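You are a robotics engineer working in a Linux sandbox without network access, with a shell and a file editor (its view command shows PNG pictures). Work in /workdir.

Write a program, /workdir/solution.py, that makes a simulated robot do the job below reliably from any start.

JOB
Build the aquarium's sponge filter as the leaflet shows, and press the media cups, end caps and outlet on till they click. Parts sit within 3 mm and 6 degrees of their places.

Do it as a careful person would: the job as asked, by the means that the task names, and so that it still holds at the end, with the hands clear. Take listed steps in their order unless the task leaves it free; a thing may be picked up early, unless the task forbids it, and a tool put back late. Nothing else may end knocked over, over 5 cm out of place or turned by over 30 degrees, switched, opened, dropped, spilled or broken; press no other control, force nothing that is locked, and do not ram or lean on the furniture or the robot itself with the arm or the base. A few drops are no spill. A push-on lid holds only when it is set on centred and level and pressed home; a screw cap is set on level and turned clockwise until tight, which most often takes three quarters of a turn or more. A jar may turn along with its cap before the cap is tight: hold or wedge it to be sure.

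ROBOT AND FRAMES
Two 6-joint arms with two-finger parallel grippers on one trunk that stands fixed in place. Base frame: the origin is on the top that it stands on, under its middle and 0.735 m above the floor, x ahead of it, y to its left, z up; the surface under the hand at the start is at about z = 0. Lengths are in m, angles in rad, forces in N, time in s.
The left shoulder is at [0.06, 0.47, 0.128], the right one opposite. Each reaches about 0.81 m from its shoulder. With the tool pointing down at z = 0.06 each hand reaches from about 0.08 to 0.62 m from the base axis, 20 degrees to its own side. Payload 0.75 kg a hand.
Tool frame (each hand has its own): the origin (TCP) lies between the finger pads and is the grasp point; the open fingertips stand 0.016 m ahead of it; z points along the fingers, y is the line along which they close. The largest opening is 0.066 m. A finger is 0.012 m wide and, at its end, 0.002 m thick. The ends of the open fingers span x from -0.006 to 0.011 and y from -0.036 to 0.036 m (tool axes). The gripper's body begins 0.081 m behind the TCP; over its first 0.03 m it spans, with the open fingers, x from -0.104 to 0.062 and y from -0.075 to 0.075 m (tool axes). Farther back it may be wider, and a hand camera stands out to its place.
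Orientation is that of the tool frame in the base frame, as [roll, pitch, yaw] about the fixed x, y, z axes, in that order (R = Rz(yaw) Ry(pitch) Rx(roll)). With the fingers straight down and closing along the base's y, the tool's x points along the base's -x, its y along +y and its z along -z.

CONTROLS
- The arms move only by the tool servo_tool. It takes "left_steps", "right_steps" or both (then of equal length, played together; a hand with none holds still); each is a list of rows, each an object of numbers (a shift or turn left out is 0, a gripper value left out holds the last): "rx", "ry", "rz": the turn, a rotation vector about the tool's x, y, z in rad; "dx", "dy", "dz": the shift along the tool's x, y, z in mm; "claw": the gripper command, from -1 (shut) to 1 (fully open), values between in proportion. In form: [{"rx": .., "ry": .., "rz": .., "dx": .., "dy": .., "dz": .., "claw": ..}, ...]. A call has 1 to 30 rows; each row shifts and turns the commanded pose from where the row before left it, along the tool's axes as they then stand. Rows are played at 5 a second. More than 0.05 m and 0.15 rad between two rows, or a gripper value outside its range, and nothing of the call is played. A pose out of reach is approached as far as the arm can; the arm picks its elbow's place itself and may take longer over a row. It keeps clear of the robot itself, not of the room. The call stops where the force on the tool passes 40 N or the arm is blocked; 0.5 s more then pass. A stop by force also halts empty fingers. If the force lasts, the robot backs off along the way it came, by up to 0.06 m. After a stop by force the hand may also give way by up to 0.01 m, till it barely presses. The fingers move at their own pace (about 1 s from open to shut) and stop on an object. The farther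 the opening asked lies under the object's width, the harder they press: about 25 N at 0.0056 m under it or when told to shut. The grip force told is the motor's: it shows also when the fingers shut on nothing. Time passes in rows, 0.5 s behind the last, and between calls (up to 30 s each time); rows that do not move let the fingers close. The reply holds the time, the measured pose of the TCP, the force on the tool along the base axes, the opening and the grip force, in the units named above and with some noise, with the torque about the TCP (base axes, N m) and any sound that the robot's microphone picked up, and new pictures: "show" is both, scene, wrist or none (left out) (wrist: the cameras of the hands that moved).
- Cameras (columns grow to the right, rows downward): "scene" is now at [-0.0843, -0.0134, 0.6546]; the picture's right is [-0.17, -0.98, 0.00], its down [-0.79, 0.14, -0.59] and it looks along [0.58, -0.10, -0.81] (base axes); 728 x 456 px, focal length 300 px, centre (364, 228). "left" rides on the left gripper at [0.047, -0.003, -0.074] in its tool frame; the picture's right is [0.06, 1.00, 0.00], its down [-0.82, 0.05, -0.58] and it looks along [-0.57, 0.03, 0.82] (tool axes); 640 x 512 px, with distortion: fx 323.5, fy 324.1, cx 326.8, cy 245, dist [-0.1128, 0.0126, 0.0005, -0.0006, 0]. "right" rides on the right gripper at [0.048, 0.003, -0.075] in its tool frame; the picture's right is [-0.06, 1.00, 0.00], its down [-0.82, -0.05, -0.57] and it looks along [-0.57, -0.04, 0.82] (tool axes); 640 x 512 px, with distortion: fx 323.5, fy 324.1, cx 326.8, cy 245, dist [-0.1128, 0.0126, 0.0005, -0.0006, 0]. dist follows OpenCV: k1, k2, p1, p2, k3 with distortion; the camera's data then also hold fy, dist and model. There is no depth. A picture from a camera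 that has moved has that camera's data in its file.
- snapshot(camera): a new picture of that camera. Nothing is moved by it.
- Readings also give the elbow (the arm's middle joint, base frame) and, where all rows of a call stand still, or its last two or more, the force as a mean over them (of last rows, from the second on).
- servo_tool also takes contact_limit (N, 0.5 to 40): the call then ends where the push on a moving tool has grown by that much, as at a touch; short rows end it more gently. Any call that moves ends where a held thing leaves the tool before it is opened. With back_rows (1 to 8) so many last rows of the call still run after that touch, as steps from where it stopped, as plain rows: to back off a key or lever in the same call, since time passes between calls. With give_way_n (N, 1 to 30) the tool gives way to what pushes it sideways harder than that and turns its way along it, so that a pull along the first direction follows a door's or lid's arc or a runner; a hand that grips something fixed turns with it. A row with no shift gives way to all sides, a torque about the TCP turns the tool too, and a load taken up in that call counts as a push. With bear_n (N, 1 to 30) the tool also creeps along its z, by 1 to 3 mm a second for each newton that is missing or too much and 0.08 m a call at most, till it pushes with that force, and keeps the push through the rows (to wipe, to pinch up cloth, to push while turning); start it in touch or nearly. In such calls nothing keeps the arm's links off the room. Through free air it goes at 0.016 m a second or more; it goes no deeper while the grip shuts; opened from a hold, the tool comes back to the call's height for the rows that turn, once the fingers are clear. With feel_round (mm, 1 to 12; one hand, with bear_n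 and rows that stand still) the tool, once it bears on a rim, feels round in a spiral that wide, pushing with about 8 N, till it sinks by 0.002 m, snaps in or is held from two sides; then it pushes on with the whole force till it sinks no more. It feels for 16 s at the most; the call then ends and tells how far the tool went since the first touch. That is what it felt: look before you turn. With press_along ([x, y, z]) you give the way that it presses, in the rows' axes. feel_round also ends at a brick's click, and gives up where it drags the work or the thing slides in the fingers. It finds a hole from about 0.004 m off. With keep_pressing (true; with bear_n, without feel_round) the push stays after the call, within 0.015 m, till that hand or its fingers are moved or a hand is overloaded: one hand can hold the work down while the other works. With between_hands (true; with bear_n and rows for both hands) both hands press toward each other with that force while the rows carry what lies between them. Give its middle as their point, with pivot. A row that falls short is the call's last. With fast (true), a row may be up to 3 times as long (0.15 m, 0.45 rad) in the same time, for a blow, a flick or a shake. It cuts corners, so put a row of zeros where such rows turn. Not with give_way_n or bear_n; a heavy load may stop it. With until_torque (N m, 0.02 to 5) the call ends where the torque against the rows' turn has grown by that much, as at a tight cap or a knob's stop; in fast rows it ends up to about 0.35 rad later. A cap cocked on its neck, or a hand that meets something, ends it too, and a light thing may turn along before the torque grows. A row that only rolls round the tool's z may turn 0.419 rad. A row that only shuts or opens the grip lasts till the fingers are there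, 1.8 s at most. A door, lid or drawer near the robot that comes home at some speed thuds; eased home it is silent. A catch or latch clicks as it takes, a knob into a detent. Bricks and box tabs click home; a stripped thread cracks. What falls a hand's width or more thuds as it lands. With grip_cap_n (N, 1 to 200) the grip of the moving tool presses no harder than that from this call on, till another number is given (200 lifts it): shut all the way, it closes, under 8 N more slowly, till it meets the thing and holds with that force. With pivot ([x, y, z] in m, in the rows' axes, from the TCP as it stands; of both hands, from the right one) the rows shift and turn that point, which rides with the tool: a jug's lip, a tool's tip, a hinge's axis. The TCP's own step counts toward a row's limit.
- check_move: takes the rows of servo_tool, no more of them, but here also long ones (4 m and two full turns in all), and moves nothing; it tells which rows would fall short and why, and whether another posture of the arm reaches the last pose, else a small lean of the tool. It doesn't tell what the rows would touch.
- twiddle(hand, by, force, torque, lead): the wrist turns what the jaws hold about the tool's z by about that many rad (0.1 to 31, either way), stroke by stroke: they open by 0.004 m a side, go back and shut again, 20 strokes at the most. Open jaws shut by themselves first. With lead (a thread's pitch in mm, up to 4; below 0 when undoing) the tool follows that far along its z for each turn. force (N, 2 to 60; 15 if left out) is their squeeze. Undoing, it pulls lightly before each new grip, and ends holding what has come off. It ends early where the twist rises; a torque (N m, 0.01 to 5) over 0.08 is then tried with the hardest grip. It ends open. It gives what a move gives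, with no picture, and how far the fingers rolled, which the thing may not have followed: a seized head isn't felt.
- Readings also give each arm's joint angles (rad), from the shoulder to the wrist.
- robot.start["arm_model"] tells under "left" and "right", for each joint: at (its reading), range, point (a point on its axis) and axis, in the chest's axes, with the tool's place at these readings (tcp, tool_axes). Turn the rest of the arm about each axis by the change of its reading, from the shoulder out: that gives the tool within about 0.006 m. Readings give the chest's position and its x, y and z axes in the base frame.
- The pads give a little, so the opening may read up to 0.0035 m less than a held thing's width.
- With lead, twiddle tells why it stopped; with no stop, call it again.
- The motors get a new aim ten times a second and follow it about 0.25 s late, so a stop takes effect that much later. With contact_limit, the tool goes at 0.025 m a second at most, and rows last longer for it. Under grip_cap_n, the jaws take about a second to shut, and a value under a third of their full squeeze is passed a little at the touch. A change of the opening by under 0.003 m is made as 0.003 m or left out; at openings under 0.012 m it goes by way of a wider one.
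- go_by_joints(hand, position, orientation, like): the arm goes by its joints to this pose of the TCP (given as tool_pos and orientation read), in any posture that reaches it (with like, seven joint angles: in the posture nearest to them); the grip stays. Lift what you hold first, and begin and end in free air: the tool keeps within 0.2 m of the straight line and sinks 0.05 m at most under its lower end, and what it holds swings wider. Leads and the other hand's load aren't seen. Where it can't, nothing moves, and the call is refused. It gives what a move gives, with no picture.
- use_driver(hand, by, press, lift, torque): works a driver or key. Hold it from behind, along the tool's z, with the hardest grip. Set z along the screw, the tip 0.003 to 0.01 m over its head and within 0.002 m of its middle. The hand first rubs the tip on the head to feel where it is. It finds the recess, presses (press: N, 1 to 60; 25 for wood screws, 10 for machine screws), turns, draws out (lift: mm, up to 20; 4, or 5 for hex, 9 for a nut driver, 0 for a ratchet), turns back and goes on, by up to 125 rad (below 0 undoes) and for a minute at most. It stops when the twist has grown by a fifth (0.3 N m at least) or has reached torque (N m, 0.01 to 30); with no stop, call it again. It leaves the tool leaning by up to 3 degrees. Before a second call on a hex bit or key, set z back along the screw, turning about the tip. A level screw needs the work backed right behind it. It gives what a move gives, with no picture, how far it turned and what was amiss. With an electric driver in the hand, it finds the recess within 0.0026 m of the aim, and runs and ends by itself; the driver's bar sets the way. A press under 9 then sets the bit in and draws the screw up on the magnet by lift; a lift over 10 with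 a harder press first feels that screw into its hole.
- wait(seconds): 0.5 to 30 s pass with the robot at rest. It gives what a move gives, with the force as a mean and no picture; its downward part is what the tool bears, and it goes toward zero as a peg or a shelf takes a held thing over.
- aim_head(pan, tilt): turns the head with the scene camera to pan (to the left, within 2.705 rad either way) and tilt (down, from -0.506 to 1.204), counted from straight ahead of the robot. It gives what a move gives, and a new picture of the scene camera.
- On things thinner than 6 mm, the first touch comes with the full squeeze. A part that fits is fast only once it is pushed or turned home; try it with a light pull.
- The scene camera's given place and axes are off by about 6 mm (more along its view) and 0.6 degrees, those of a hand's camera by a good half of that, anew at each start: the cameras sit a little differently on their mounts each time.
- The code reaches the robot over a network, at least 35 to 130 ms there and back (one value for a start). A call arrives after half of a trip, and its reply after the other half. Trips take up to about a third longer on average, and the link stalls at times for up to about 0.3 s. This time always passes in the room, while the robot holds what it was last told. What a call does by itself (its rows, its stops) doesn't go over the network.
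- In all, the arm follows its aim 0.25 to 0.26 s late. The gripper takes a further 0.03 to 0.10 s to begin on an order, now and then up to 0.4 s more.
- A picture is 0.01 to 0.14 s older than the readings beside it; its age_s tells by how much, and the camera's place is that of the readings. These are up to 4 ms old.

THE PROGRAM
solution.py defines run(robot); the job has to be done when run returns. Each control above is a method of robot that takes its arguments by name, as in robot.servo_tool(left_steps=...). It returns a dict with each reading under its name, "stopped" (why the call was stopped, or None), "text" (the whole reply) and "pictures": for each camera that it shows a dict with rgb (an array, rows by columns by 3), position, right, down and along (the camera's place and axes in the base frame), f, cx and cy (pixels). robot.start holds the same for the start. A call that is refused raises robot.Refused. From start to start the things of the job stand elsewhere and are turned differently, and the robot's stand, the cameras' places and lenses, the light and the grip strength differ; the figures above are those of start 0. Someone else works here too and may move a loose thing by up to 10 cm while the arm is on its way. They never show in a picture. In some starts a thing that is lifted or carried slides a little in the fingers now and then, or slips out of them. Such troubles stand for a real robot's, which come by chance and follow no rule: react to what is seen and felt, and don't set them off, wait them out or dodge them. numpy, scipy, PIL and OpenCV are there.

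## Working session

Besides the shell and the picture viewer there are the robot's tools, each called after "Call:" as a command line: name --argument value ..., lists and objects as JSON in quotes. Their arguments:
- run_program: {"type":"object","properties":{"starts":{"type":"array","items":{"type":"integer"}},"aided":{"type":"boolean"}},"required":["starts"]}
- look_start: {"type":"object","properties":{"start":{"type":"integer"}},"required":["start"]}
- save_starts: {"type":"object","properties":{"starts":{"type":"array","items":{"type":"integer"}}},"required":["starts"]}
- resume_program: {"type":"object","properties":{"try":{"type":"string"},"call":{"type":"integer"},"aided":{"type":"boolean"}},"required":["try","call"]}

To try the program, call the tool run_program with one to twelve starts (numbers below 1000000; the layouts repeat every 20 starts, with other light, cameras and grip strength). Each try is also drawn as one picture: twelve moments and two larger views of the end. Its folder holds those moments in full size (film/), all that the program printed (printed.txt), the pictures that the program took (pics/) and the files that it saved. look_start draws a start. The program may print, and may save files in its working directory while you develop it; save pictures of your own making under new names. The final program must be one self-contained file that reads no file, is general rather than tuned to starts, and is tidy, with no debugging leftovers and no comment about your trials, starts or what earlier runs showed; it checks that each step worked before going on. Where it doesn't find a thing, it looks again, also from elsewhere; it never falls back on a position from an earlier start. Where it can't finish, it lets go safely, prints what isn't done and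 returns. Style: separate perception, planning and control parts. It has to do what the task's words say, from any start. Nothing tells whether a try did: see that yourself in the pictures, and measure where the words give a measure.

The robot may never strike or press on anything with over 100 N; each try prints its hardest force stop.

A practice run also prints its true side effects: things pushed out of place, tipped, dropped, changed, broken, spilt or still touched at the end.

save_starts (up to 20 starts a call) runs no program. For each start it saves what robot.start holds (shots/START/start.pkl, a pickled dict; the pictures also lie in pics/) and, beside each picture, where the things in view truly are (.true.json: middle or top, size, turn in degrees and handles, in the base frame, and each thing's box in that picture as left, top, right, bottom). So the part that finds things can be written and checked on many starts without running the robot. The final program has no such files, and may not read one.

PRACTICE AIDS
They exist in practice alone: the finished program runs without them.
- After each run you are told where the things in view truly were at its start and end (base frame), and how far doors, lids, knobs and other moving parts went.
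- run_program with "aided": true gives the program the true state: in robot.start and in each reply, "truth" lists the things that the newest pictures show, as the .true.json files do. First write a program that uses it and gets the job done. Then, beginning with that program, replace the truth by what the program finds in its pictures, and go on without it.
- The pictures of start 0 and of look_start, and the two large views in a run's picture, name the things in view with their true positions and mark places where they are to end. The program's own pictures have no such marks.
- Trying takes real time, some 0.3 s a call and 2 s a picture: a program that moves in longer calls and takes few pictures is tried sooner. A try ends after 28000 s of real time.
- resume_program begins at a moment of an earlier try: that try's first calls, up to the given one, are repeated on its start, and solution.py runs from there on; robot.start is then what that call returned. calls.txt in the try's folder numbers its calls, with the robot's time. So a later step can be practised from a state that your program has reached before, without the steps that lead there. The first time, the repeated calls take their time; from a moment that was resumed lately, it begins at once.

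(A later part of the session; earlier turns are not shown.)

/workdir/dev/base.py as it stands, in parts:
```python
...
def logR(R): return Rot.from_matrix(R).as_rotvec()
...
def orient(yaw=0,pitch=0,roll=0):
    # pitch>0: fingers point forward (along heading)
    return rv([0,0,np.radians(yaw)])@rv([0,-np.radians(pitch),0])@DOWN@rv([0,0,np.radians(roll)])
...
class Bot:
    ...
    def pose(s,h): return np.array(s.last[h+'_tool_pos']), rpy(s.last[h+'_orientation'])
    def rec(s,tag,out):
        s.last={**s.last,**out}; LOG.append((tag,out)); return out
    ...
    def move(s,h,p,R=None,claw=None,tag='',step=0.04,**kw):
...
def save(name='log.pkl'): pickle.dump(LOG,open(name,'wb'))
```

```bash
cd /workdir/runs/003_start0; ls . pics; cat calls.txt; python3 -c "
import pickle
L=pickle.load(open('log.pkl','rb'))
for t,o in L[2:9]: print(o['text']); print('------')
"
```

```text
.:
calls.txt
film
film.png
log.pkl
pics
printed.txt
solution.py

pics:
000_left.json
000_left.png
000_right.json
000_right.png
000_scene.json
000_scene.png
002_scene.json
002_scene.png
003_scene.json
003_scene.png
004_right.json
004_right.png
005_right.json
005_right.png
006_right.json
006_right.png
007_right.json
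007_right.png
009_right.json
009_right.png
010_right.json
010_right.png
011_right.json
011_right.png
1 2.0 s servo_tool
2 3.8 s servo_tool
3 3.9 s snapshot
4 6.1 s servo_tool
5 6.9 s servo_tool
6 8.5 s servo_tool
7 9.5 s servo_tool
8 10.7 s servo_tool
9 11.9 s servo_tool
10 12.7 s servo_tool
11 13.5 s servo_tool
12 14.3 s servo_tool
13 15.1 s servo_tool
time_s: 6.1
left_tool_pos: [0.3028, 0.3494, 0.2997]
left_orientation: [-3.131, -0.002, 3.141]
left_ft_force: [7.8, -3.0, 5.5]
left_wrist_torque: [-0.17, -0.13, 0.04]
left_width: 0.0659
left_grip_force: 0.1
left_joint angles: [0.454, -0.269, 0.0, 1.614, 0.012, 1.792, 0.454]
left_elbow: [0.04, 0.48, 0.4328]
right_tool_pos: [0.4137, -0.1349, 0.3148]
right_orientation: [3.138, 0.137, 3.138]
right_ft_force: [-6.1, -5.5, -5.0]
right_wrist_torque: [0.28, -0.15, 0.07]
right_width: 0.0659
right_grip_force: 0.1
right_joint angles: [0.798, 0.642, 0.0, 0.286, -0.112, 2.114, 0.738]
right_elbow: [0.2191, -0.307, 0.333]
right hand out of reach, approached as far as the arm can: row 8 (row 8: joint 5 at its end (1 is at the shoulder); short by 0.02 m and 0.017 rad)
right joints allow a turn about the tool's z of: [2.269, -3.665]
chest position: [-0.0002, 0.0001, 0.128]
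chest axes: [[1.0, 0.0, 0.0], [0.0, 1.0, 0.0], [0.0, 0.0, 1.0]]
head pan, tilt: [-0.175, 0.937]
------
time_s: 6.9
left_tool_pos: [0.3026, 0.3494, 0.2996]
left_orientation: [-3.131, -0.002, 3.14]
left_ft_force: [7.5, -3.1, 4.3]
left_wrist_torque: [-0.15, -0.1, 0.0]
left_width: 0.0659
left_grip_force: 0.0
left_joint angles: [0.454, -0.269, 0.0, 1.616, 0.012, 1.792, 0.454]
left_elbow: [0.04, 0.48, 0.4328]
right_tool_pos: [0.4218, -0.1319, 0.3103]
right_orientation: [-3.142, 0.164, 3.14]
right_ft_force: [-4.3, -5.3, -3.3]
right_wrist_torque: [0.26, -0.18, 0.09]
right_width: 0.0659
right_grip_force: 0.1
right_joint angles: [0.799, 0.668, 0.0, 0.257, -0.136, 2.098, 0.726]
right_elbow: [0.222, -0.303, 0.3271]
right hand out of reach, approached as far as the arm can: row 1 (row 1: the arm is stretched; short by 0.022 m and 0.052 rad)
right joints allow a turn about the tool's z of: [2.269, -3.665]
chest position: [-0.0002, 0.0001, 0.128]
chest axes: [[1.0, 0.0, 0.0], [0.0, 1.0, 0.0], [0.0, 0.0, 1.0]]
head pan, tilt: [-0.175, 0.937]
------
time_s: 8.5
left_tool_pos: [0.3024, 0.3494, 0.2995]
left_orientation: [-3.131, -0.004, 3.14]
left_ft_force: [6.9, -3.1, 4.5]
left_wrist_torque: [-0.15, -0.08, -0.05]
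left_width: 0.0659
left_grip_force: 0.0
left_joint angles: [0.454, -0.269, 0.0, 1.616, 0.01, 1.792, 0.454]
left_elbow: [0.04, 0.48, 0.4328]
right_tool_pos: [0.5585, -0.1813, 0.2161]
right_orientation: [-3.141, 0.51, 3.136]
right_ft_force: [9.8, 6.2, 4.8]
right_wrist_torque: [-0.01, 0.25, -0.06]
right_width: 0.0659
right_grip_force: 0.0
right_joint angles: [0.625, 0.499, 0.0, 0.979, -0.307, 1.255, 0.665]
right_elbow: [0.2191, -0.3549, 0.363]
right joints allow a turn about the tool's z of: [2.269, -3.665]
chest position: [-0.0002, 0.0001, 0.128]
chest axes: [[1.0, 0.0, 0.0], [0.0, 1.0, 0.0], [0.0, 0.0, 1.0]]
head pan, tilt: [-0.175, 0.937]
------
time_s: 9.5
left_tool_pos: [0.3023, 0.3495, 0.2995]
left_orientation: [-3.131, -0.004, 3.14]
left_ft_force: [7.1, -3.4, 3.5]
left_wrist_torque: [-0.15, -0.09, -0.01]
left_width: 0.0659
left_grip_force: 0.0
left_joint angles: [0.454, -0.269, 0.0, 1.616, 0.01, 1.792, 0.454]
left_elbow: [0.04, 0.48, 0.4328]
right_tool_pos: [0.5621, -0.1796, 0.1583]
right_orientation: [3.137, 0.536, -3.14]
right_ft_force: [2.3, 1.4, 5.0]
right_wrist_torque: [-0.06, 0.24, -0.06]
right_width: 0.0659
right_grip_force: 0.0
right_joint angles: [0.625, 0.497, 0.0, 1.183, -0.346, 1.037, 0.733]
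right_elbow: [0.219, -0.356, 0.363]
right joints allow a turn about the tool's z of: [2.269, -3.665]
chest position: [-0.0002, 0.0001, 0.128]
chest axes: [[1.0, 0.0, 0.0], [0.0, 1.0, 0.0], [0.0, 0.0, 1.0]]
head pan, tilt: [-0.175, 0.937]
------
time_s: 10.7
left_tool_pos: [0.3021, 0.3496, 0.2995]
left_orientation: [-3.131, -0.004, 3.14]
left_ft_force: [6.2, -2.9, 2.4]
left_wrist_torque: [-0.11, -0.09, 0.01]
left_width: 0.0659
left_grip_force: 0.0
left_joint angles: [0.454, -0.269, 0.0, 1.618, 0.01, 1.792, 0.454]
left_elbow: [0.04, 0.48, 0.4328]
right_tool_pos: [0.5572, -0.0798, 0.141]
right_orientation: [-3.133, 0.52, -3.124]
right_ft_force: [-14.9, -14.9, -4.3]
right_wrist_torque: [0.18, -0.12, 0.06]
right_width: 0.0659
right_grip_force: 0.1
right_joint angles: [0.775, 0.812, 0.0, 0.682, -0.37, 1.279, 0.801]
right_elbow: [0.245, -0.2889, 0.2911]
right joints allow a turn about the tool's z of: [2.094, -3.84]
chest position: [-0.0002, 0.0001, 0.128]
chest axes: [[1.0, 0.0, 0.0], [0.0, 1.0, 0.0], [0.0, 0.0, 1.0]]
head pan, tilt: [-0.175, 0.937]
------
time_s: 11.9
left_tool_pos: [0.3021, 0.3498, 0.2995]
left_orientation: [-3.131, -0.004, 3.14]
left_ft_force: [5.9, -2.4, 2.7]
left_wrist_torque: [-0.14, -0.07, -0.05]
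left_width: 0.0659
left_grip_force: 0.1
left_joint angles: [0.454, -0.269, 0.0, 1.618, 0.01, 1.792, 0.454]
left_elbow: [0.04, 0.48, 0.4328]
right_tool_pos: [0.5584, -0.0807, 0.193]
right_orientation: [-3.136, 0.527, -3.138]
right_ft_force: [-4.7, -5.1, -1.2]
right_wrist_torque: [0.12, -0.28, 0.07]
right_width: 0.0659
right_grip_force: 0.0
right_joint angles: [0.775, 0.948, 0.0, 0.246, -0.361, 1.557, 0.705]
right_elbow: [0.2589, -0.275, 0.255]
right hand out of reach, approached as far as the arm can: row 2 (row 2: the arm is stretched; short by 0.015 m and 0.0 rad)
right joints allow a turn about the tool's z of: [2.269, -3.665]
chest position: [-0.0002, 0.0001, 0.128]
chest axes: [[1.0, 0.0, 0.0], [0.0, 1.0, 0.0], [0.0, 0.0, 1.0]]
head pan, tilt: [-0.175, 0.937]
------
time_s: 12.7
left_tool_pos: [0.302, 0.3499, 0.2995]
left_orientation: [-3.131, -0.004, 3.14]
left_ft_force: [5.4, -2.4, 3.0]
left_wrist_torque: [-0.14, -0.04, 0.01]
left_width: 0.0659
left_grip_force: 0.1
left_joint angles: [0.454, -0.271, 0.0, 1.618, 0.01, 1.792, 0.454]
left_elbow: [0.04, 0.48, 0.4328]
right_tool_pos: [0.5584, -0.0806, 0.1932]
right_orientation: [-3.138, 0.527, -3.14]
right_ft_force: [-4.1, -3.0, 0.6]
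right_wrist_torque: [0.14, -0.32, 0.06]
right_width: 0.0659
right_grip_force: 0.2
right_joint angles: [0.775, 0.955, 0.0, 0.229, -0.361, 1.566, 0.702]
right_elbow: [0.2599, -0.2751, 0.2531]
right hand out of reach, approached as far as the arm can: row 1 (row 1: the arm is stretched; short by 0.036 m and 0.052 rad)
right joints allow a turn about the tool's z of: [2.269, -3.665]
chest position: [-0.0002, 0.0001, 0.128]
chest axes: [[1.0, 0.0, 0.0], [0.0, 1.0, 0.0], [0.0, 0.0, 1.0]]
head pan, tilt: [-0.175, 0.937]
------
```

View /workdir/runs/003_start0/film.png

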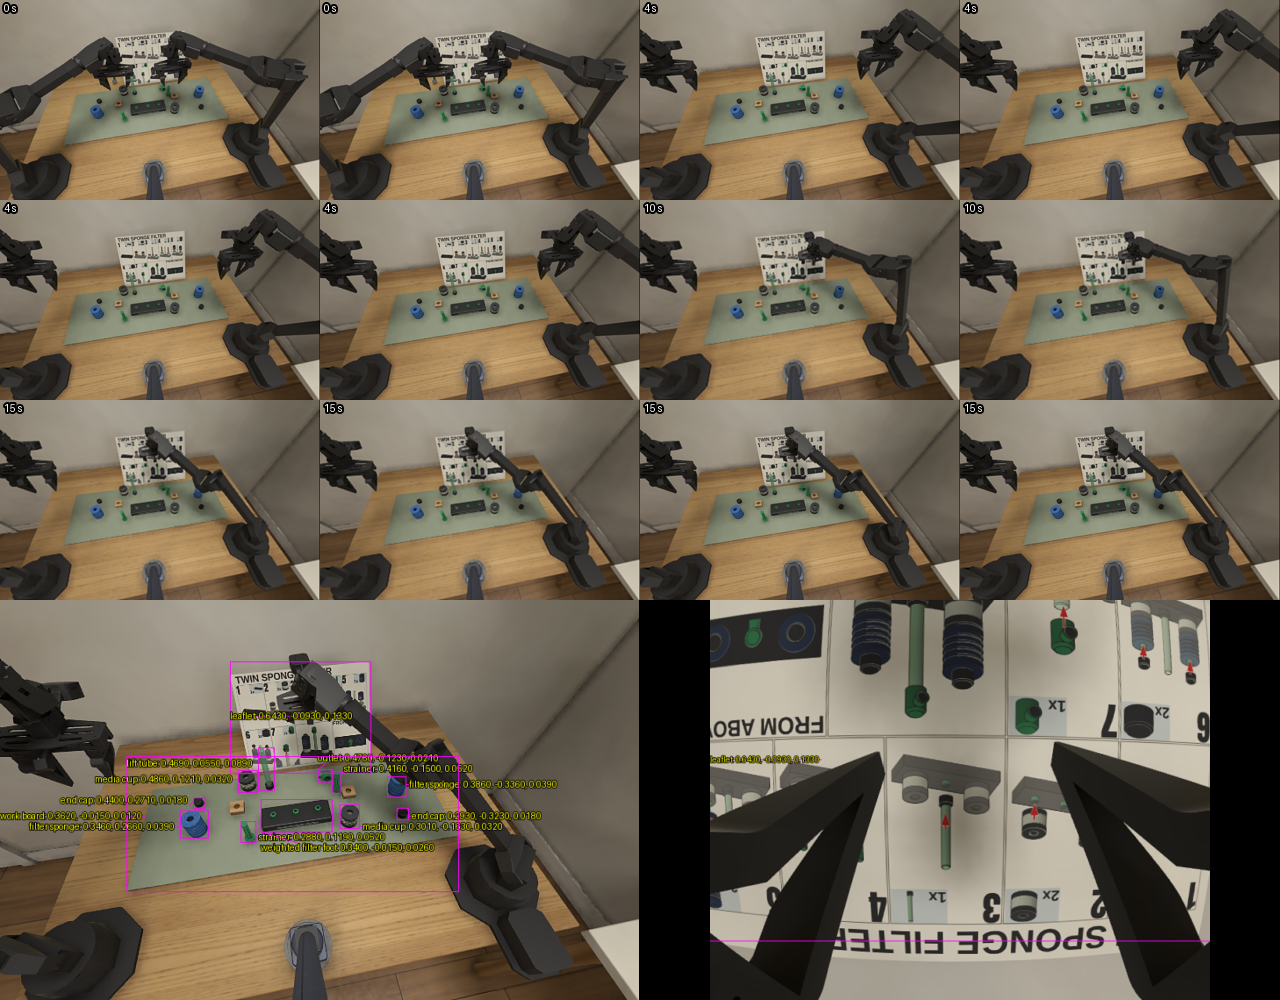

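```bash
cd /workdir/runs/003_start0; python3 -c "
import cv2,numpy as np
ims=[cv2.rotate(cv2.imread(f'pics/{i:03d}_right.png'),cv2.ROTATE_180) for i in (4,6,7,9)]
ims=[cv2.resize(i,None,fx=1.5,fy=1.5,interpolation=cv2.INTER_CUBIC) for i in ims]
cv2.imwrite('/tmp/a.png',np.vstack([np.hstack(ims[:2]),np.hstack(ims[2:])]))
im=cv2.imread('pics/003_scene.png')[60:340,140:530]
cv2.imwrite('/tmp/b.png',cv2.resize(im,None,fx=4,fy=4,interpolation=cv2.INTER_CUBIC))
"
```

```text
(no output)
```

View /tmp/a.png

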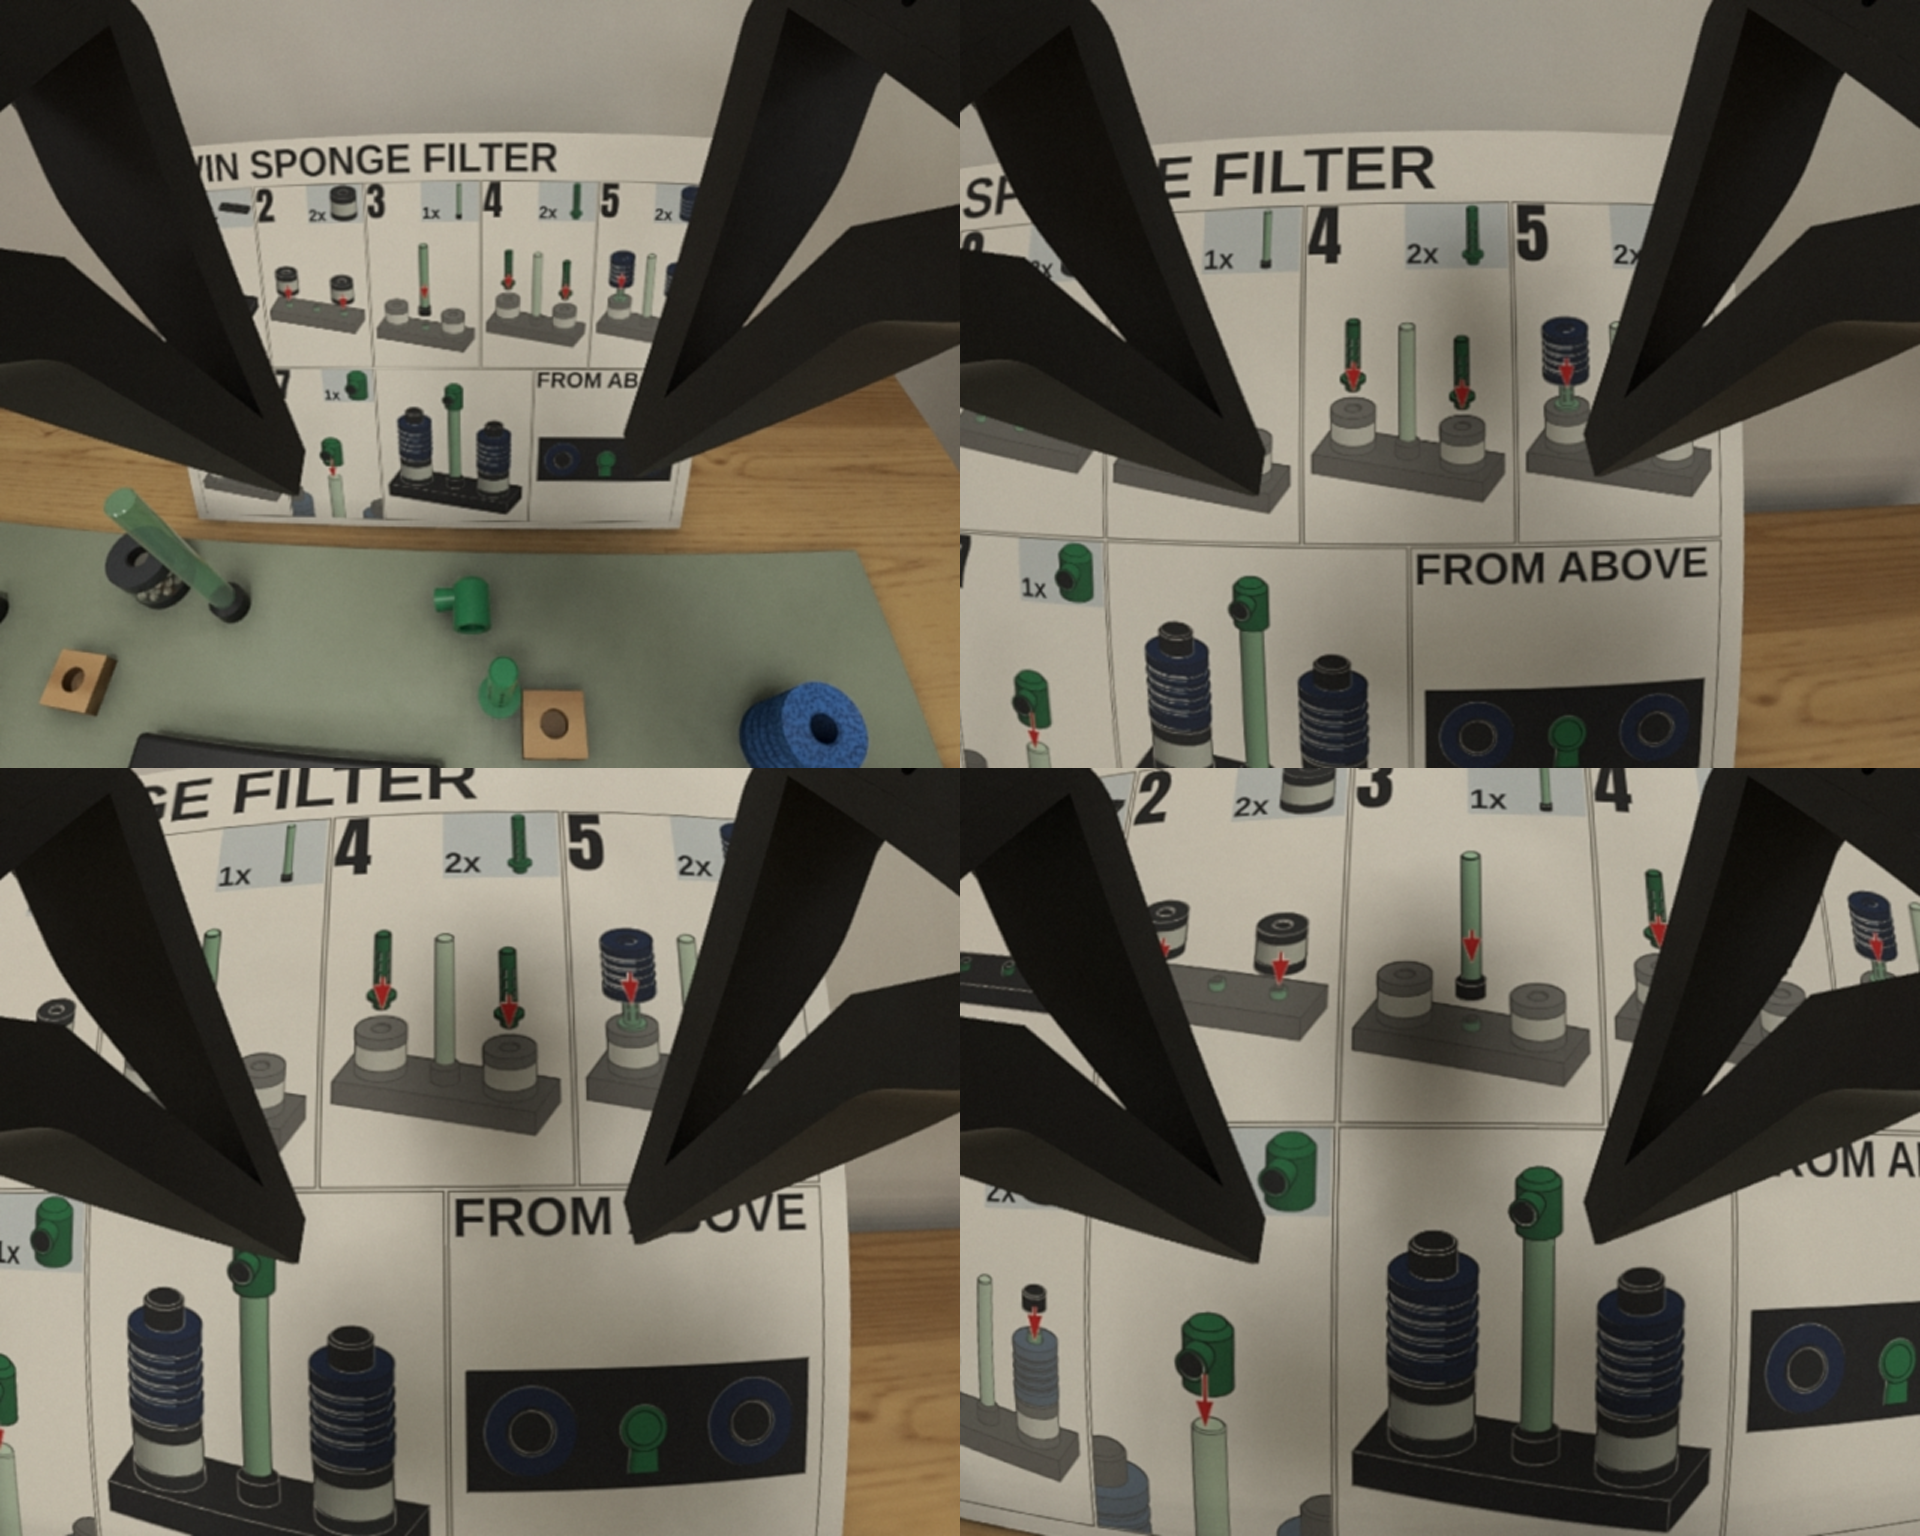

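View /tmp/b.png

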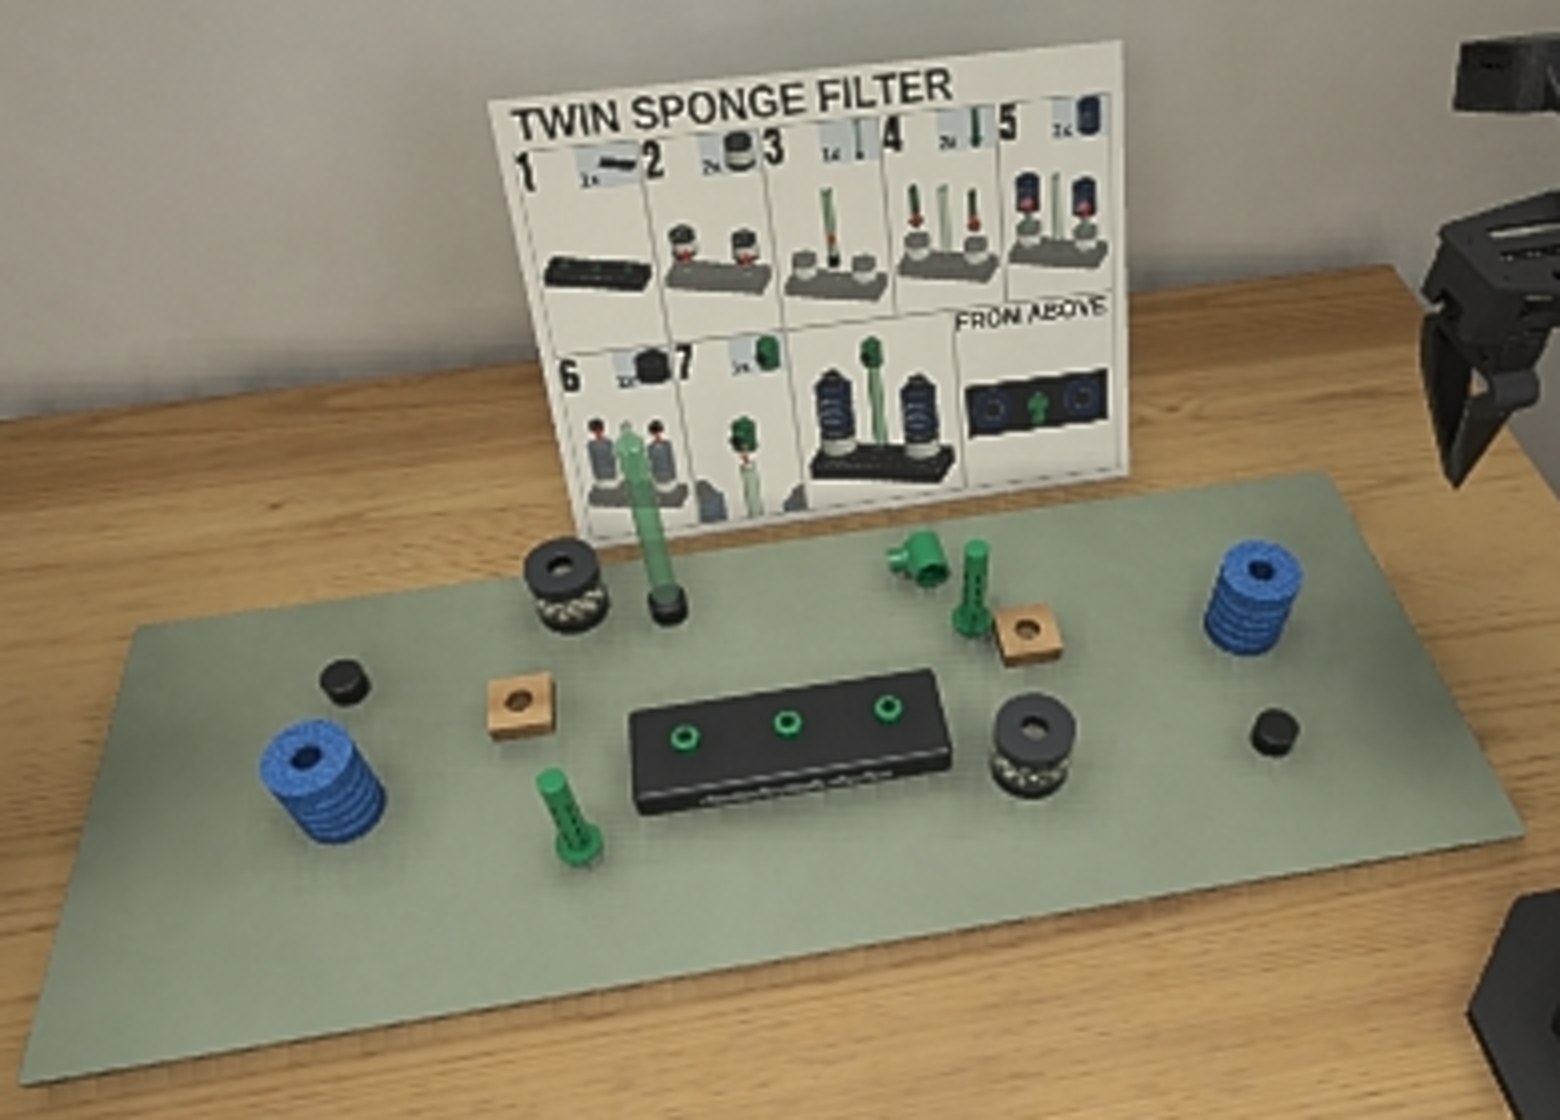

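```bash
cd /workdir; cat >> dev/base.py <<'EOF'
CAMP=np.array([0.0475,0,-0.0745])
def look(P,yaw,pitch,d,ang=17):
    R=orient(yaw,pitch); a=np.radians(ang)
    ray=R@np.array([-np.sin(a),0,np.cos(a)])
    return np.array(P)-d*ray-R@CAMP, R
EOF
cat dev/base.py > solution.py; cat >> solution.py <<'EOF'
def run(robot):
    b=Bot(robot)
    b.move('left',[0.25,0.40,0.25],orient(0))
    b.move('right',[0.30,-0.2,0.2],orient(40,10))
    def st(n,**k):
        for i in range(n):
            p0,R0=b.pose('right')
            o=b.rec('z',robot.servo_tool(right_steps=[k])); p,R=b.pose('right'); print(k,R0.T@(p-p0)*1000,np.degrees(logR(R0.T@R)),o['right_ft_force'],o['time_s'])
    st(2); st(8,dx=1); st(12,dx=-1); st(8,dy=1); st(12,dy=-1); st(8,dz=1); st(12,dz=-1); st(4,rx=0.01); st(6,rx=-0.01); st(4,ry=0.01); st(6,ry=-0.01); st(4,rz=0.01); st(6,rz=-0.01)
    def v(h,P,yaw,pitch,d,ang=17,tag=''):
        p,R=look(P,yaw,pitch,d,ang); print('target',p)
        b.move(h,p,R,tag=tag); b.move(h,p,R,tag=tag+'*',show='wrist')
    F=[0.34,-0.015,0.035]
    v('right',F,0,0,0.22,tag='foot')
    v('right',F,30,20,0.22,tag='foot')
    v('right',F,60,20,0.22,tag='foot')
    v('right',F,90,20,0.22,tag='foot')
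    v('right',F,0,30,0.20,tag='foot')
    v('right',[0.301,-0.163,0.035],40,20,0.16,tag='cup')
    v('right',[0.301,-0.163,0.035],60,50,0.17,tag='cup')
    v('right',[0.293,-0.323,0.02],30,20,0.14,tag='cap')
    v('right',[0.293,-0.323,0.02],30,0,0.13,tag='cap')
    v('right',[0.386,-0.336,0.05],30,20,0.17,tag='sponge')
    v('right',[0.416,-0.15,0.06],50,20,0.18,tag='strainer')
    v('right',[0.416,-0.15,0.05],50,50,0.19,tag='strainer')
    b.move('right',[0.38,-0.2,0.17],orient(40,20))
    v('right',[0.476,-0.123,0.02],30,15,0.21,tag='outlet')
    b.move('right',[0.25,-0.40,0.25],orient(0))
    v('left',F,-10,10,0.24,tag='foot')
    v('left',F,-50,20,0.24,tag='foot')
    v('left',[0.469,0.055,0.09],-45,50,0.22,tag='tube')
    v('left',[0.469,0.055,0.15],-45,50,0.15,tag='tube')
    save()
EOF
```

```text
(no output)
```

Call:
run_program --starts '[0]' --aided true

```text
start 0: the program ran to its end; ended at 123 s after 130 calls; force stops 0; side effects: none; picture: runs/004_start0/film.png
truly, at the start (base frame, m): strainer middle [0.288, 0.119, 0.052], turned -114.0 degrees; filter sponge middle [0.346, 0.266, 0.039], turned -109.0 degrees; strainer middle [0.416, -0.15, 0.052], turned 152.0 degrees; filter sponge middle [0.386, -0.336, 0.039], turned 97.0 degrees; lift tube middle [0.469, 0.055, 0.089], turned -90.0 degrees; media cup middle [0.486, 0.121, 0.032], turned 167.0 degrees; end cap middle [0.44, 0.271, 0.018], turned 98.0 degrees; media cup middle [0.301, -0.163, 0.032], turned -56.0 degrees; end cap middle [0.293, -0.323, 0.018], turned -134.0 degrees; outlet middle [0.476, -0.123, 0.021], turned 94.0 degrees; weighted filter foot middle [0.34, -0.015, 0.026], turned -90.0 degrees; work board middle [0.362, -0.015, 0.012],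 turned -90.0 degrees; leaflet middle [0.643, -0.093, 0.133], turned -89.0 degrees
truly, at the end (base frame, m): strainer middle [0.288, 0.119, 0.052], turned -114.0 degrees; filter sponge middle [0.346, 0.266, 0.039], turned -109.0 degrees; strainer middle [0.416, -0.15, 0.052], turned 152.0 degrees; filter sponge middle [0.386, -0.336, 0.039], turned 97.0 degrees; lift tube middle [0.469, 0.055, 0.089], turned -90.0 degrees; media cup middle [0.486, 0.121, 0.032], turned 167.0 degrees; end cap middle [0.44, 0.271, 0.018], turned 98.0 degrees; media cup middle [0.301, -0.163, 0.032], turned -56.0 degrees; end cap middle [0.293, -0.323, 0.018], turned -134.0 degrees; outlet middle [0.476, -0.123, 0.021], turned 94.0 degrees; weighted filter foot middle [0.34, -0.015, 0.026], turned -90.0 degrees; work board middle [0.362, -0.015, 0.012], turned -90.0 degrees; leaflet middle [0.643, -0.093, 0.133], turned -89.0 degrees
-0.356  -1.2309 -1.8478] deg [-0.475   0.3248  0.1972] F [-3.2, -1.3, -2.4] None
target [ 0.3012 -0.3183  0.0698]
cap right t 99.4 err mm [ 0.48   -0.0458  2.8804] deg [ 0.2647 -0.6411 -0.0009] F [-6.6, -4.2, -1.8] None
cap* right t 100.2 err mm [ 0.68   -0.2458 -0.0196] deg [ 0.079   0.0456 -0.0004] F [-7.8, -3.7, -1.3] None
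target [ 0.3581 -0.3521  0.132 ]
sponge right t 101.4 err mm [-0.4203  0.6963 -7.3069] deg [-0.6913  1.5898 -0.0474] F [2.2, 0.4, -4.5] None
sponge* right t 102.3 err mm [1.1797 1.1963 1.7931] deg [ 0.412  -0.2216 -0.196 ] F [4.8, 2.4, -1.6] None
target [ 0.3914 -0.1793  0.15  ]
strainer right t 103.9 err mm [-2.2386 -4.7288  4.6068] deg [ 0.0178 -1.0401 -0.5239] F [-6.7, -4.9, -2.5] None
strainer* right t 104.7 err mm [0.5614 0.3712 1.1068] deg [-0.2646 -0.3116  0.2482] F [-8.0, -6.2, -3.9] None
target [ 0.3599 -0.2169  0.1127]
strainer right t 106.3 err mm [ 2.511   6.4705 -0.1383] deg [-0.1248  0.1788  1.1543] F [8.4, 5.1, -1.2] None
strainer* right t 107.2 err mm [ 0.411  -0.4295  0.1617] deg [ 0.5663  0.366  -0.5487] F [8.5, 5.0, -0.4] None
 right t 108.0 err mm [-21.2 -21.7 -60.8] deg [ 20.1276 -19.384    8.281 ] F [-0.2, 0.5, -3.9] None
target [ 0.4361 -0.1461  0.1384]
outlet right t 109.8 err mm [0.5407 0.1598 8.0775] deg [ 0.6835 -1.008   0.0242] F [-7.7, -7.7, -2.7] None
outlet* right t 110.6 err mm [-0.0593  0.1598  0.3775] deg [-0.2525  0.0392  0.0612] F [-8.8, -8.4, -3.0] None
 right t 113.0 err mm [ 3.7  3.8 -0.3] deg [ 0.2051 -0.4014 -0.2051] F [5.5, 2.4, 3.9] None
target [ 0.2915 -0.0064  0.1837]
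foot left t 115.8 err mm [-3.2055  4.0491 -3.6217] deg [ 1.0335  0.1371 -0.1176] F [-6.6, 14.4, -3.8] None
foot* left t 116.6 err mm [-0.8055 -0.7509 -1.1217] deg [ 0.2049 -0.0054 -0.1396] F [-6.6, 14.2, -5.1] None
target [0.2922 0.0419 0.1729]
foot left t 118.4 err mm [ 3.3718 -4.6322 -8.2114] deg [ 0.5733 -0.0527  0.2661] F [5.5, -13.6, 2.3] None
foot* left t 119.2 err mm [-0.4282 -1.2322 -0.5114] deg [-0.1209  0.151  -0.4673] F [6.4, -12.6, 1.9] None
target [0.3877 0.1363 0.1645]
tube left t 120.6 err mm [0.8525 0.9475 2.5397] deg [-0.2639  0.3936  0.3533] F [7.3, -8.7, -1.3] None
tube* left t 121.4 err mm [-0.3475 -0.2525  2.4397] deg [-0.6121 -0.0641 -0.3058] F [5.2, -6.0, 0.4] None
target [0.4333 0.0907 0.1971]
tube left t 122.4 err mm [-3.7102  5.5102  0.7909] deg [-0.0255 -0.5717 -0.1177] F [-6.9, 7.1, -2.4] None
tube* left t 123.2 err mm [ 1.9898 -0.0898  0.4909] deg [-0.1478  0.0386  0.4613] F [-6.3, 8.2, -2.9] None
```

```bash
cd /workdir/runs/004_start0; sed -n 1,94p printed.txt | tr -s ' ' | cut -c1-110; grep -v '^{' printed.txt | grep -v target| head -18 | tr -s ' '; ls pics/*.png | tr '\n' ' '
```

```text
 left t 2.2 err mm [ 2.7 -1.2 0.3] deg [-0.4353 -0.4007 -0.0928] F [5.1, -2.2, 3.4] None
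 right t 4.0 err mm [ 1.9 1.3 -0.8] deg [-0.4327 0.2006 -0.1232] F [6.0, 7.9, 4.2] None
{} [ 0.4907 -0.0988 0.8303] [-0.019 -0.0004 -0.113 ] [6.6, 9.7, 3.5] 4.8
{} [0. 0. 0.] [0.019 0.0004 0.113 ] [6.2, 7.3, 2.7] 5.6
{'dx': 1} [ 0.8468 -0.1536 -0.4464] [-0.0191 -0.0577 -0.1128] [6.8, 9.1, 3.5] 6.3
{'dx': 1} [ 1.2836 -0.1104 -0.0144] [0. 0. 0.] [7.5, 8.5, 4.5] 7.2
{'dx': 1} [ 1.2081 -0.1747 -0.0014] [0. 0. 0.] [7.2, 8.8, 3.7] 7.9
{'dx': 1} [ 1.377 -0.2643 -0.2326] [0. 0. 0.] [7.6, 7.9, 4.4] 8.7
{'dx': 1} [0.5712 0.1695 0.3082] [0. 0. 0.] [7.8, 8.8, 3.1] 9.5
{'dx': 1} [0.8369 0.004 0.2638] [0. 0. 0.] [6.2, 8.4, 3.8] 10.3
{'dx': 1} [ 1.2876 0.093 -0.523 ] [0. 0. 0.] [8.1, 6.9, 2.8] 11.1
{'dx': 1} [ 1.2472 0.6699 -0.2139] [-0.1146 -0. 0. ] [7.6, 7.9, 3.8] 11.9
{'dx': -1} [ 0.2144 0.052 -0.0364] [ 0. -0.1146 0.0002] [3.4, 5.1, 2.1] 12.7
{'dx': -1} [ 0.0755 0.0643 -0.0131] [0. 0. 0.] [2.8, 4.9, 0.5] 13.4
{'dx': -1} [-0.0169 -0.0002 -0.0986] [0. 0. 0.] [0.5, 0.4, 0.2] 14.2
{'dx': -1} [-0.1558 0.0121 -0.0747] [0. 0. 0.] [-3.1, -3.2, -2.7] 15.0
{'dx': -1} [-0.1848 -0.1289 -0.171 ] [0. 0. 0.] [-5.3, -4.7, -3.5] 15.8
{'dx': -1} [-2.0439 -0.4826 -1.1703] [ 0.0098 -0.2291 0.0568] [-6.3, -5.7, -4.3] 16.6
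{'dx': -1} [-1.2303 0.3164 -0.1904] [ 0. -0.1146 0.0002] [-5.9, -6.3, -4.9] 17.4
{'dx': -1} [-0.2493 -0.2564 0.3495] [-0. 0.1146 -0.0002] [-5.7, -6.1, -3.6] 18.2
{'dx': -1} [-2.3116 0.339 -0.2034] [-0.01 -0.2293 -0.056 ] [-5.1, -5.8, -4.7] 19.0
{'dx': -1} [-0.3583 0.101 -0.0373] [0. 0. 0.] [-5.8, -6.7, -5.0] 19.8
{'dx': -1} [-0.601 -0.2964 0.4134] [-0. 0.1146 -0.0002] [-5.8, -5.7, -4.3] 20.6
{'dx': -1} [-1.4855 0.1993 0.0607] [0. 0. 0.] [-5.1, -6.4, -5.5] 21.4
{'dy': 1} [-0.3475 0.024 -0.3445] [ 0. -0.1146 0.0002] [-5.0, -5.6, -3.6] 22.1
{'dy': 1} [-0.8331 0.2782 -0.3586] [0. 0. 0.] [-4.9, -6.9, -4.8] 22.9
{'dy': 1} [ 0.2322 1.8958 -0.0448] [-0.0679 0. 0. ] [-3.5, -5.3, -4.2] 23.7
{'dy': 1} [-0.0931 -0.0643 -0.0848] [0. 0. 0.] [-3.8, -4.9, -2.4] 24.5
{'dy': 1} [ 0.1335 1.9724 -0.228 ] [-0.0943 -0.0001 0.1128] [-4.6, -5.9, -3.0] 25.3
{'dy': 1} [-0.0669 1.01 0.7249] [-0. 0.1146 0.0002] [-3.6, -7.9, -4.1] 26.1
{'dy': 1} [-0.0224 1.1393 0.1074] [0. 0. 0.] [-4.6, -6.2, -3.0] 26.9
{'dy': 1} [0.1338 1.1266 0.1811] [0. 0. 0.] [-4.3, -6.3, -3.6] 27.6
{'dy': -1} [-0.1562 0.0127 -0.0738] [0. 0. 0.] [-3.5, -3.6, -2.5] 28.4
{'dy': -1} [-0.0807 0.0768 -0.0871] [0. 0. 0.] [-2.3, -1.2, -0.6] 29.2
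{'dy': -1} [-0.1743 -1.1911 0.0291] [0. 0. 0.] [-2.8, -3.1, -1.7] 30.0
{'dy': -1} [-0.1215 -0.9858 -0.1831] [ 0.0679 -0. -0. ] [-3.4, -3.0, -1.2] 30.8
{'dy': -1} [-0.3305 -1.1785 -0.0433] [0. 0. 0.] [-2.2, -2.4, -1.0] 31.6
{'dy': -1} [-0.1177 -0.3459 -0.0808] [ 0.0266 -0.0573 -0.1128] [-1.0, -1.0, -1.1] 32.4
{'dy': -1} [-0.3077 -1.9602 0.0558] [ 0.0679 -0.0573 0.0001] [-0.8, 0.0, -0.7] 33.1
{'dy': -1} [-0.1244 -1.0502 0.2273] [ 0. 0.0573 -0.0001] [0.5, 1.9, 1.0] 33.9
{'dy': -1} [-0.0156 -1.2035 0.1063] [0.0201 0.0575 0.1127] [0.5, 0.4, 1.0] 34.7
{'dy': -1} [-0.1249 -0.6276 0.0232] [0. 0. 0.] [-0.8, -0.7, -1.2] 35.5
{'dy': -1} [-0.1338 -1.1272 -0.1775] [0. 0. 0.] [0.0, 1.0, -0.4] 36.3
{'dy': -1} [-0.2447 -1.3959 0.1473] [0. 0. 0.] [0.7, 1.8, 0.3] 37.1
{'dz': 1} [0. 0. 0.] [0. 0. 0.] [1.6, 0.8, 2.0] 37.9
{'dz': 1} [-0.5548 0.0503 0.0986] [ 0.0101 -0.2291 0.0568] [2.2, 2.8, 4.2] 38.7
{'dz': 1} [ 0.8555 -0.2663 1.2677] [-0.0102 0.1145 -0.0566] [3.7, 4.2, 4.5] 39.5
{'dz': 1} [-0.0401 -0.0638 0.2105] [0. 0. 0.] [1.3, 1.6, 2.8] 40.3
{'dz': 1} [-0.5546 0.0503 0.0997] [-0.0679 -0.1719 0.0002] [2.3, 2.5, 4.7] 41.0
{'dz': 1} [0.0143 0.0897 1.2173] [ 0.0679 -0. 0. ] [2.1, 3.1, 3.8] 41.8
{'dz': 1} [-0.3617 0.0382 0.3711] [-0.0679 -0.1146 0.0001] [0.6, 1.8, 5.0] 42.6
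{'dz': 1} [-0.039 -0.0641 0.2106] [0. 0. 0.] [-0.3, 1.1, 3.9] 43.4
{'dz': -1} [ 0.238 -0.0892 0.1594] [0. 0. 0.] [0.7, 0.5, 3.5] 44.2
{'dz': -1} [0.1118 0.0642 0.1827] [0. 0. 0.] [0.3, -0.2, 0.6] 45.0
{'dz': -1} [ 0.0631 -0.0767 -0.0116] [0. 0. 0.] [1.7, 1.0, -0.5] 45.8
{'dz': -1} [ 0.6744 -0.0628 -0.2265] [ 0.0679 0.1719 -0.0002] [-2.0, -2.2, -2.1] 46.6
{'dz': -1} [ 0.4789 -0.1145 -0.087 ] [-0. 0.2292 -0.0004] [-0.3, -1.8, -2.5] 47.4
{'dz': -1} [ 0.4212 -0.1784 0.0269] [ 0. 0.1146 -0.0002] [-2.6, -2.7, -4.7] 48.2
{'dz': -1} [ 0.3989 -0.0379 -0.1716] [-0. 0.1719 -0.0003] [-4.5, -3.8, -5.1] 48.9
{'dz': -1} [ 0.3992 -0.256 -0.4745] [ 0. 0.1146 -0.0002] [-2.0, -3.9, -5.9] 49.7
{'dz': -1} [ 0.0043 -0.0138 -0.8123] [-0. 0.1146 -0.0002] [-3.0, -2.4, -6.0] 50.5
{'dz': -1} [ 0.1481 0.0509 -0.4307] [ 0.1146 -0. -0. ] [-2.7, -2.3, -6.0] 51.3
{'dz': -1} [ 0.0526 -0.0926 -0.9212] [ 0. 0.0573 -0.0002] [-2.3, -1.7, -6.6] 52.1
{'dz': -1} [ 0.0989 0.049 -0.7265] [-0. 0.1146 -0.0004] [-2.4, -1.4, -6.1] 52.9
{'rx': 0.01} [-0.4334 -0.5561 -1.4467] [ 0.1719 -0. -0. ] [-3.1, -3.9, -7.1] 53.7
{'rx': 0.01} [-0.0875 0.3565 -0.292 ] [ 0.6114 -0.116 -0.1116] [0.2, -2.1, -1.1] 54.5
{'rx': 0.01} [-0.2354 0.0859 -0.1649] [ 0.296 -0.1134 0.0588] [-3.7, -5.9, -5.1] 55.3
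{'rx': 0.01} [-0.1212 -0.2092 -0.1776] [ 0.8781 -0.1787 -0.2205] [0.9, 0.4, -0.9] 56.1
{'rx': -0.01} [-0.0393 0.7729 -0.2262] [-0.095 -0.1103 0.1171] [1.4, 1.5, -1.4] 56.9
{'rx': -0.01} [0.1045 0.2082 0.0757] [-0.5535 0.2326 0.1056] [0.5, 0.6, -1.7] 57.6
{'rx': -0.01} [ 0.4074 0.2372 -0.2788] [-0.7926 0.1157 0.0542] [1.2, -0.1, -2.0] 58.5
{'rx': -0.01} [-0.1127 -0.4865 0.0251] [-0.3438 0.0573 -0.0005] [0.6, 1.4, -1.1] 59.3
{'rx': -0.01} [-0.9699 1.2911 -0.0488] [-0.5645 -0.1717 0.1132] [2.9, 4.2, 1.1] 60.1
{'rx': -0.01} [-0.0253 -0.2817 0.0033] [-0.8214 0.0585 -0.1124] [2.3, 3.4, 0.9] 61.0
{'ry': 0.01} [ 0.0385 -0.3583 -0.0128] [-0.1146 0.0573 0.0011] [-1.4, -1.4, -2.5] 61.8
{'ry': 0.01} [ 1.9039 -0.0912 -1.0328] [0.0573 0.5729 0.0109] [-5.4, -5.1, -5.7] 62.6
{'ry': 0.01} [ 0.1276 -0.2222 -0.4294] [-0.1233 0.5167 -0.0465] [-7.1, -6.4, -5.4] 63.4
{'ry': 0.01} [-0.4234 0.5393 -0.7348] [-0. 0.5728 0.0118] [-6.1, -6.2, -5.9] 64.2
{'ry': -0.01} [-0.0897 -0.0624 -0.0898] [ 0. -0.1146 -0.0024] [-2.8, -2.3, -0.7] 64.9
{'ry': -0.01} [-2.17 0.2584 0.2102] [-0.1229 -0.5716 -0.0691] [3.5, 5.0, 2.8] 65.7
{'ry': -0.01} [-1.0484 0.1422 1.9826] [ 0.0175 -0.4035 0.1042] [6.9, 8.0, 3.8] 66.5
{'ry': -0.01} [-0.6532 -1.1544 0.5837] [ 0.2773 -0.5144 -0.0669] [8.6, 8.0, 3.8] 67.3
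{'ry': -0.01} [ 0.2736 0.1186 -0.1452] [-0.1146 -0.6874 -0.0128] [6.7, 8.4, 3.4] 68.1
{'ry': -0.01} [-0.1179 0.0065 0.936 ] [-0.1249 -0.2853 -0.0623] [7.7, 8.2, 3.5] 68.9
{'rz': 0.01} [ 0.614 -0.334 -0.426] [ 0.1311 -0.2374 0.3893] [7.4, 8.5, 4.0] 69.7
{'rz': 0.01} [-0.018 0.3564 0.1126] [-0.1866 -0.0051 0.2251] [5.9, 6.8, 3.9] 70.5
{'rz': 0.01} [ 0.2037 -0.587 -0.1548] [ 0.1896 -0.2043 1.2897] [3.9, 3.3, -0.6] 71.3
{'rz': 0.01} [ 0.4303 0.0914 -0.0804] [-0.1039 0.1703 0.0608] [4.8, 6.2, 2.9] 72.1
{'rz': -0.01} [ 0.0653 -0.1487 -0.3219] [ 0.1719 -0.0573 -0.0015] [5.1, 4.9, 1.1] 72.9
{'rz': -0.01} [-0.0169 -0.1404 -0.0002] [ 0.1039 0.0013 -0.0563] [3.0, 3.7, 1.3] 73.7
{'rz': -0.01} [ 0.2049 0.5453 -0.0267] [-0.114 0.0199 -0.9004] [0.6, 1.3, -2.4] 74.4
{'rz': -0.01} [-0.0332 -0.1386 -0.0985] [ 0.0789 -0.0418 -0.7889] [3.2, 4.1, 0.9] 75.2
{'rz': -0.01} [ 0.0755 0.0643 -0.0133] [0. 0. 0.] [2.7, 2.5, 0.2] 76.0
{'rz': -0.01} [ 0.0629 -0.0766 -0.0134] [-0.0035 0.0676 -0.6181] [3.0, 2.0, 0.3] 76.8
 left t 2.2 err mm [ 2.7 -1.2 0.3] deg [-0.4353 -0.4007 -0.0928] F [5.1, -2.2, 3.4] None
 right t 4.0 err mm [ 1.9 1.3 -0.8] deg [-0.4327 0.2006 -0.1232] F [6.0, 7.9, 4.2] None
foot right t 78.6 err mm [-2.8782 -1.3 3.513 ] deg [ 0.0955 -0.6296 0.7793] F [-7.3, -14.8, -5.6] None
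foot* right t 79.4 err mm [-1.1782 1.2 0.113 ] deg [0.2058 0.0002 0.0913] F [-9.7, -16.9, -6.8] None
foot right t 81.0 err mm [ 2.839 1.0417 -6.9387] deg [-0.7463 0.7003 -0.7949] F [5.9, 12.6, 2.5] None
foot* right t 81.8 err mm [-0.161 0.3417 0.0613] deg [-0.2044 -0.2472 0.2908] F [5.7, 13.5, 2.0] None
foot right t 83.3 err mm [-0.0583 -0.761 1.2613] deg [0.1926 0.1122 0.1505] F [6.7, 11.2, 1.1] None
foot* right t 84.0 err mm [ 0.0417 -0.661 1.1613] deg [0.2918 0.0549 0.1507] F [6.8, 9.0, 1.3] None
foot right t 85.5 err mm [-2.1 -1.0166 3.9613] deg [ 0.3982 -0.4613 0.0475] F [-7.4, -8.2, -3.5] None
foot* right t 86.2 err mm [-0.8 0.0834 0.6613] deg [-0.0038 0.0857 0.1341] F [-8.4, -8.5, -3.3] None
foot right t 89.2 err mm [ 1.6845 0.2 -0.5308] deg [-0.1788 0.2059 0.1032] F [-1.7, -12.5, -1.6] None
foot* right t 90.0 err mm [2.1845 0.4 0.4692] deg [-0.0791 -0.0801 -0.2515] F [0.0, -2.1, 1.2] None
cup right t 91.8 err mm [-0.1492 3.1246 -3.7205] deg [-0.1962 -0.2346 -0.0833] F [4.7, 7.7, 0.3] None
cup* right t 92.6 err mm [-0.7492 1.4246 0.0795] deg [0.4991 0.1241 0.0811] F [5.7, 8.0, -1.5] None
cup right t 94.6 err mm [ 0.5416 -2.2455 2.5763] deg [-0.2658 -0.5093 0.3695] F [6.6, 6.4, -0.3] None
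cup* right t 95.4 err mm [ 0.2416 -0.5455 3.8763] deg [ 0.8616 -0.2672 -0.3606] F [3.7, 0.7, 2.8] None
cap right t 97.3 err mm [-5.156 0.8691 -3.7478] deg [-0.0948 0.8759 0.1263] F [-5.1, -2.9, -2.1] None
cap* right t 98.2 err mm [-0.356 -1.2309 -1.8478] deg [-0.475 0.3248 0.1972] F [-3.2, -1.3, -2.4] None
pics/000_left.png pics/000_right.png pics/000_scene.png pics/110_right.png pics/112_right.png pics/114_right.png pics/117_right.png pics/120_right.png pics/122_right.png pics/125_right.png pics/127_right.png pics/129_right.png pics/132_right.png pics/134_right.png pics/137_right.png pics/140_right.png pics/144_left.png pics/146_left.png pics/149_left.png pics/151_left.png 
```

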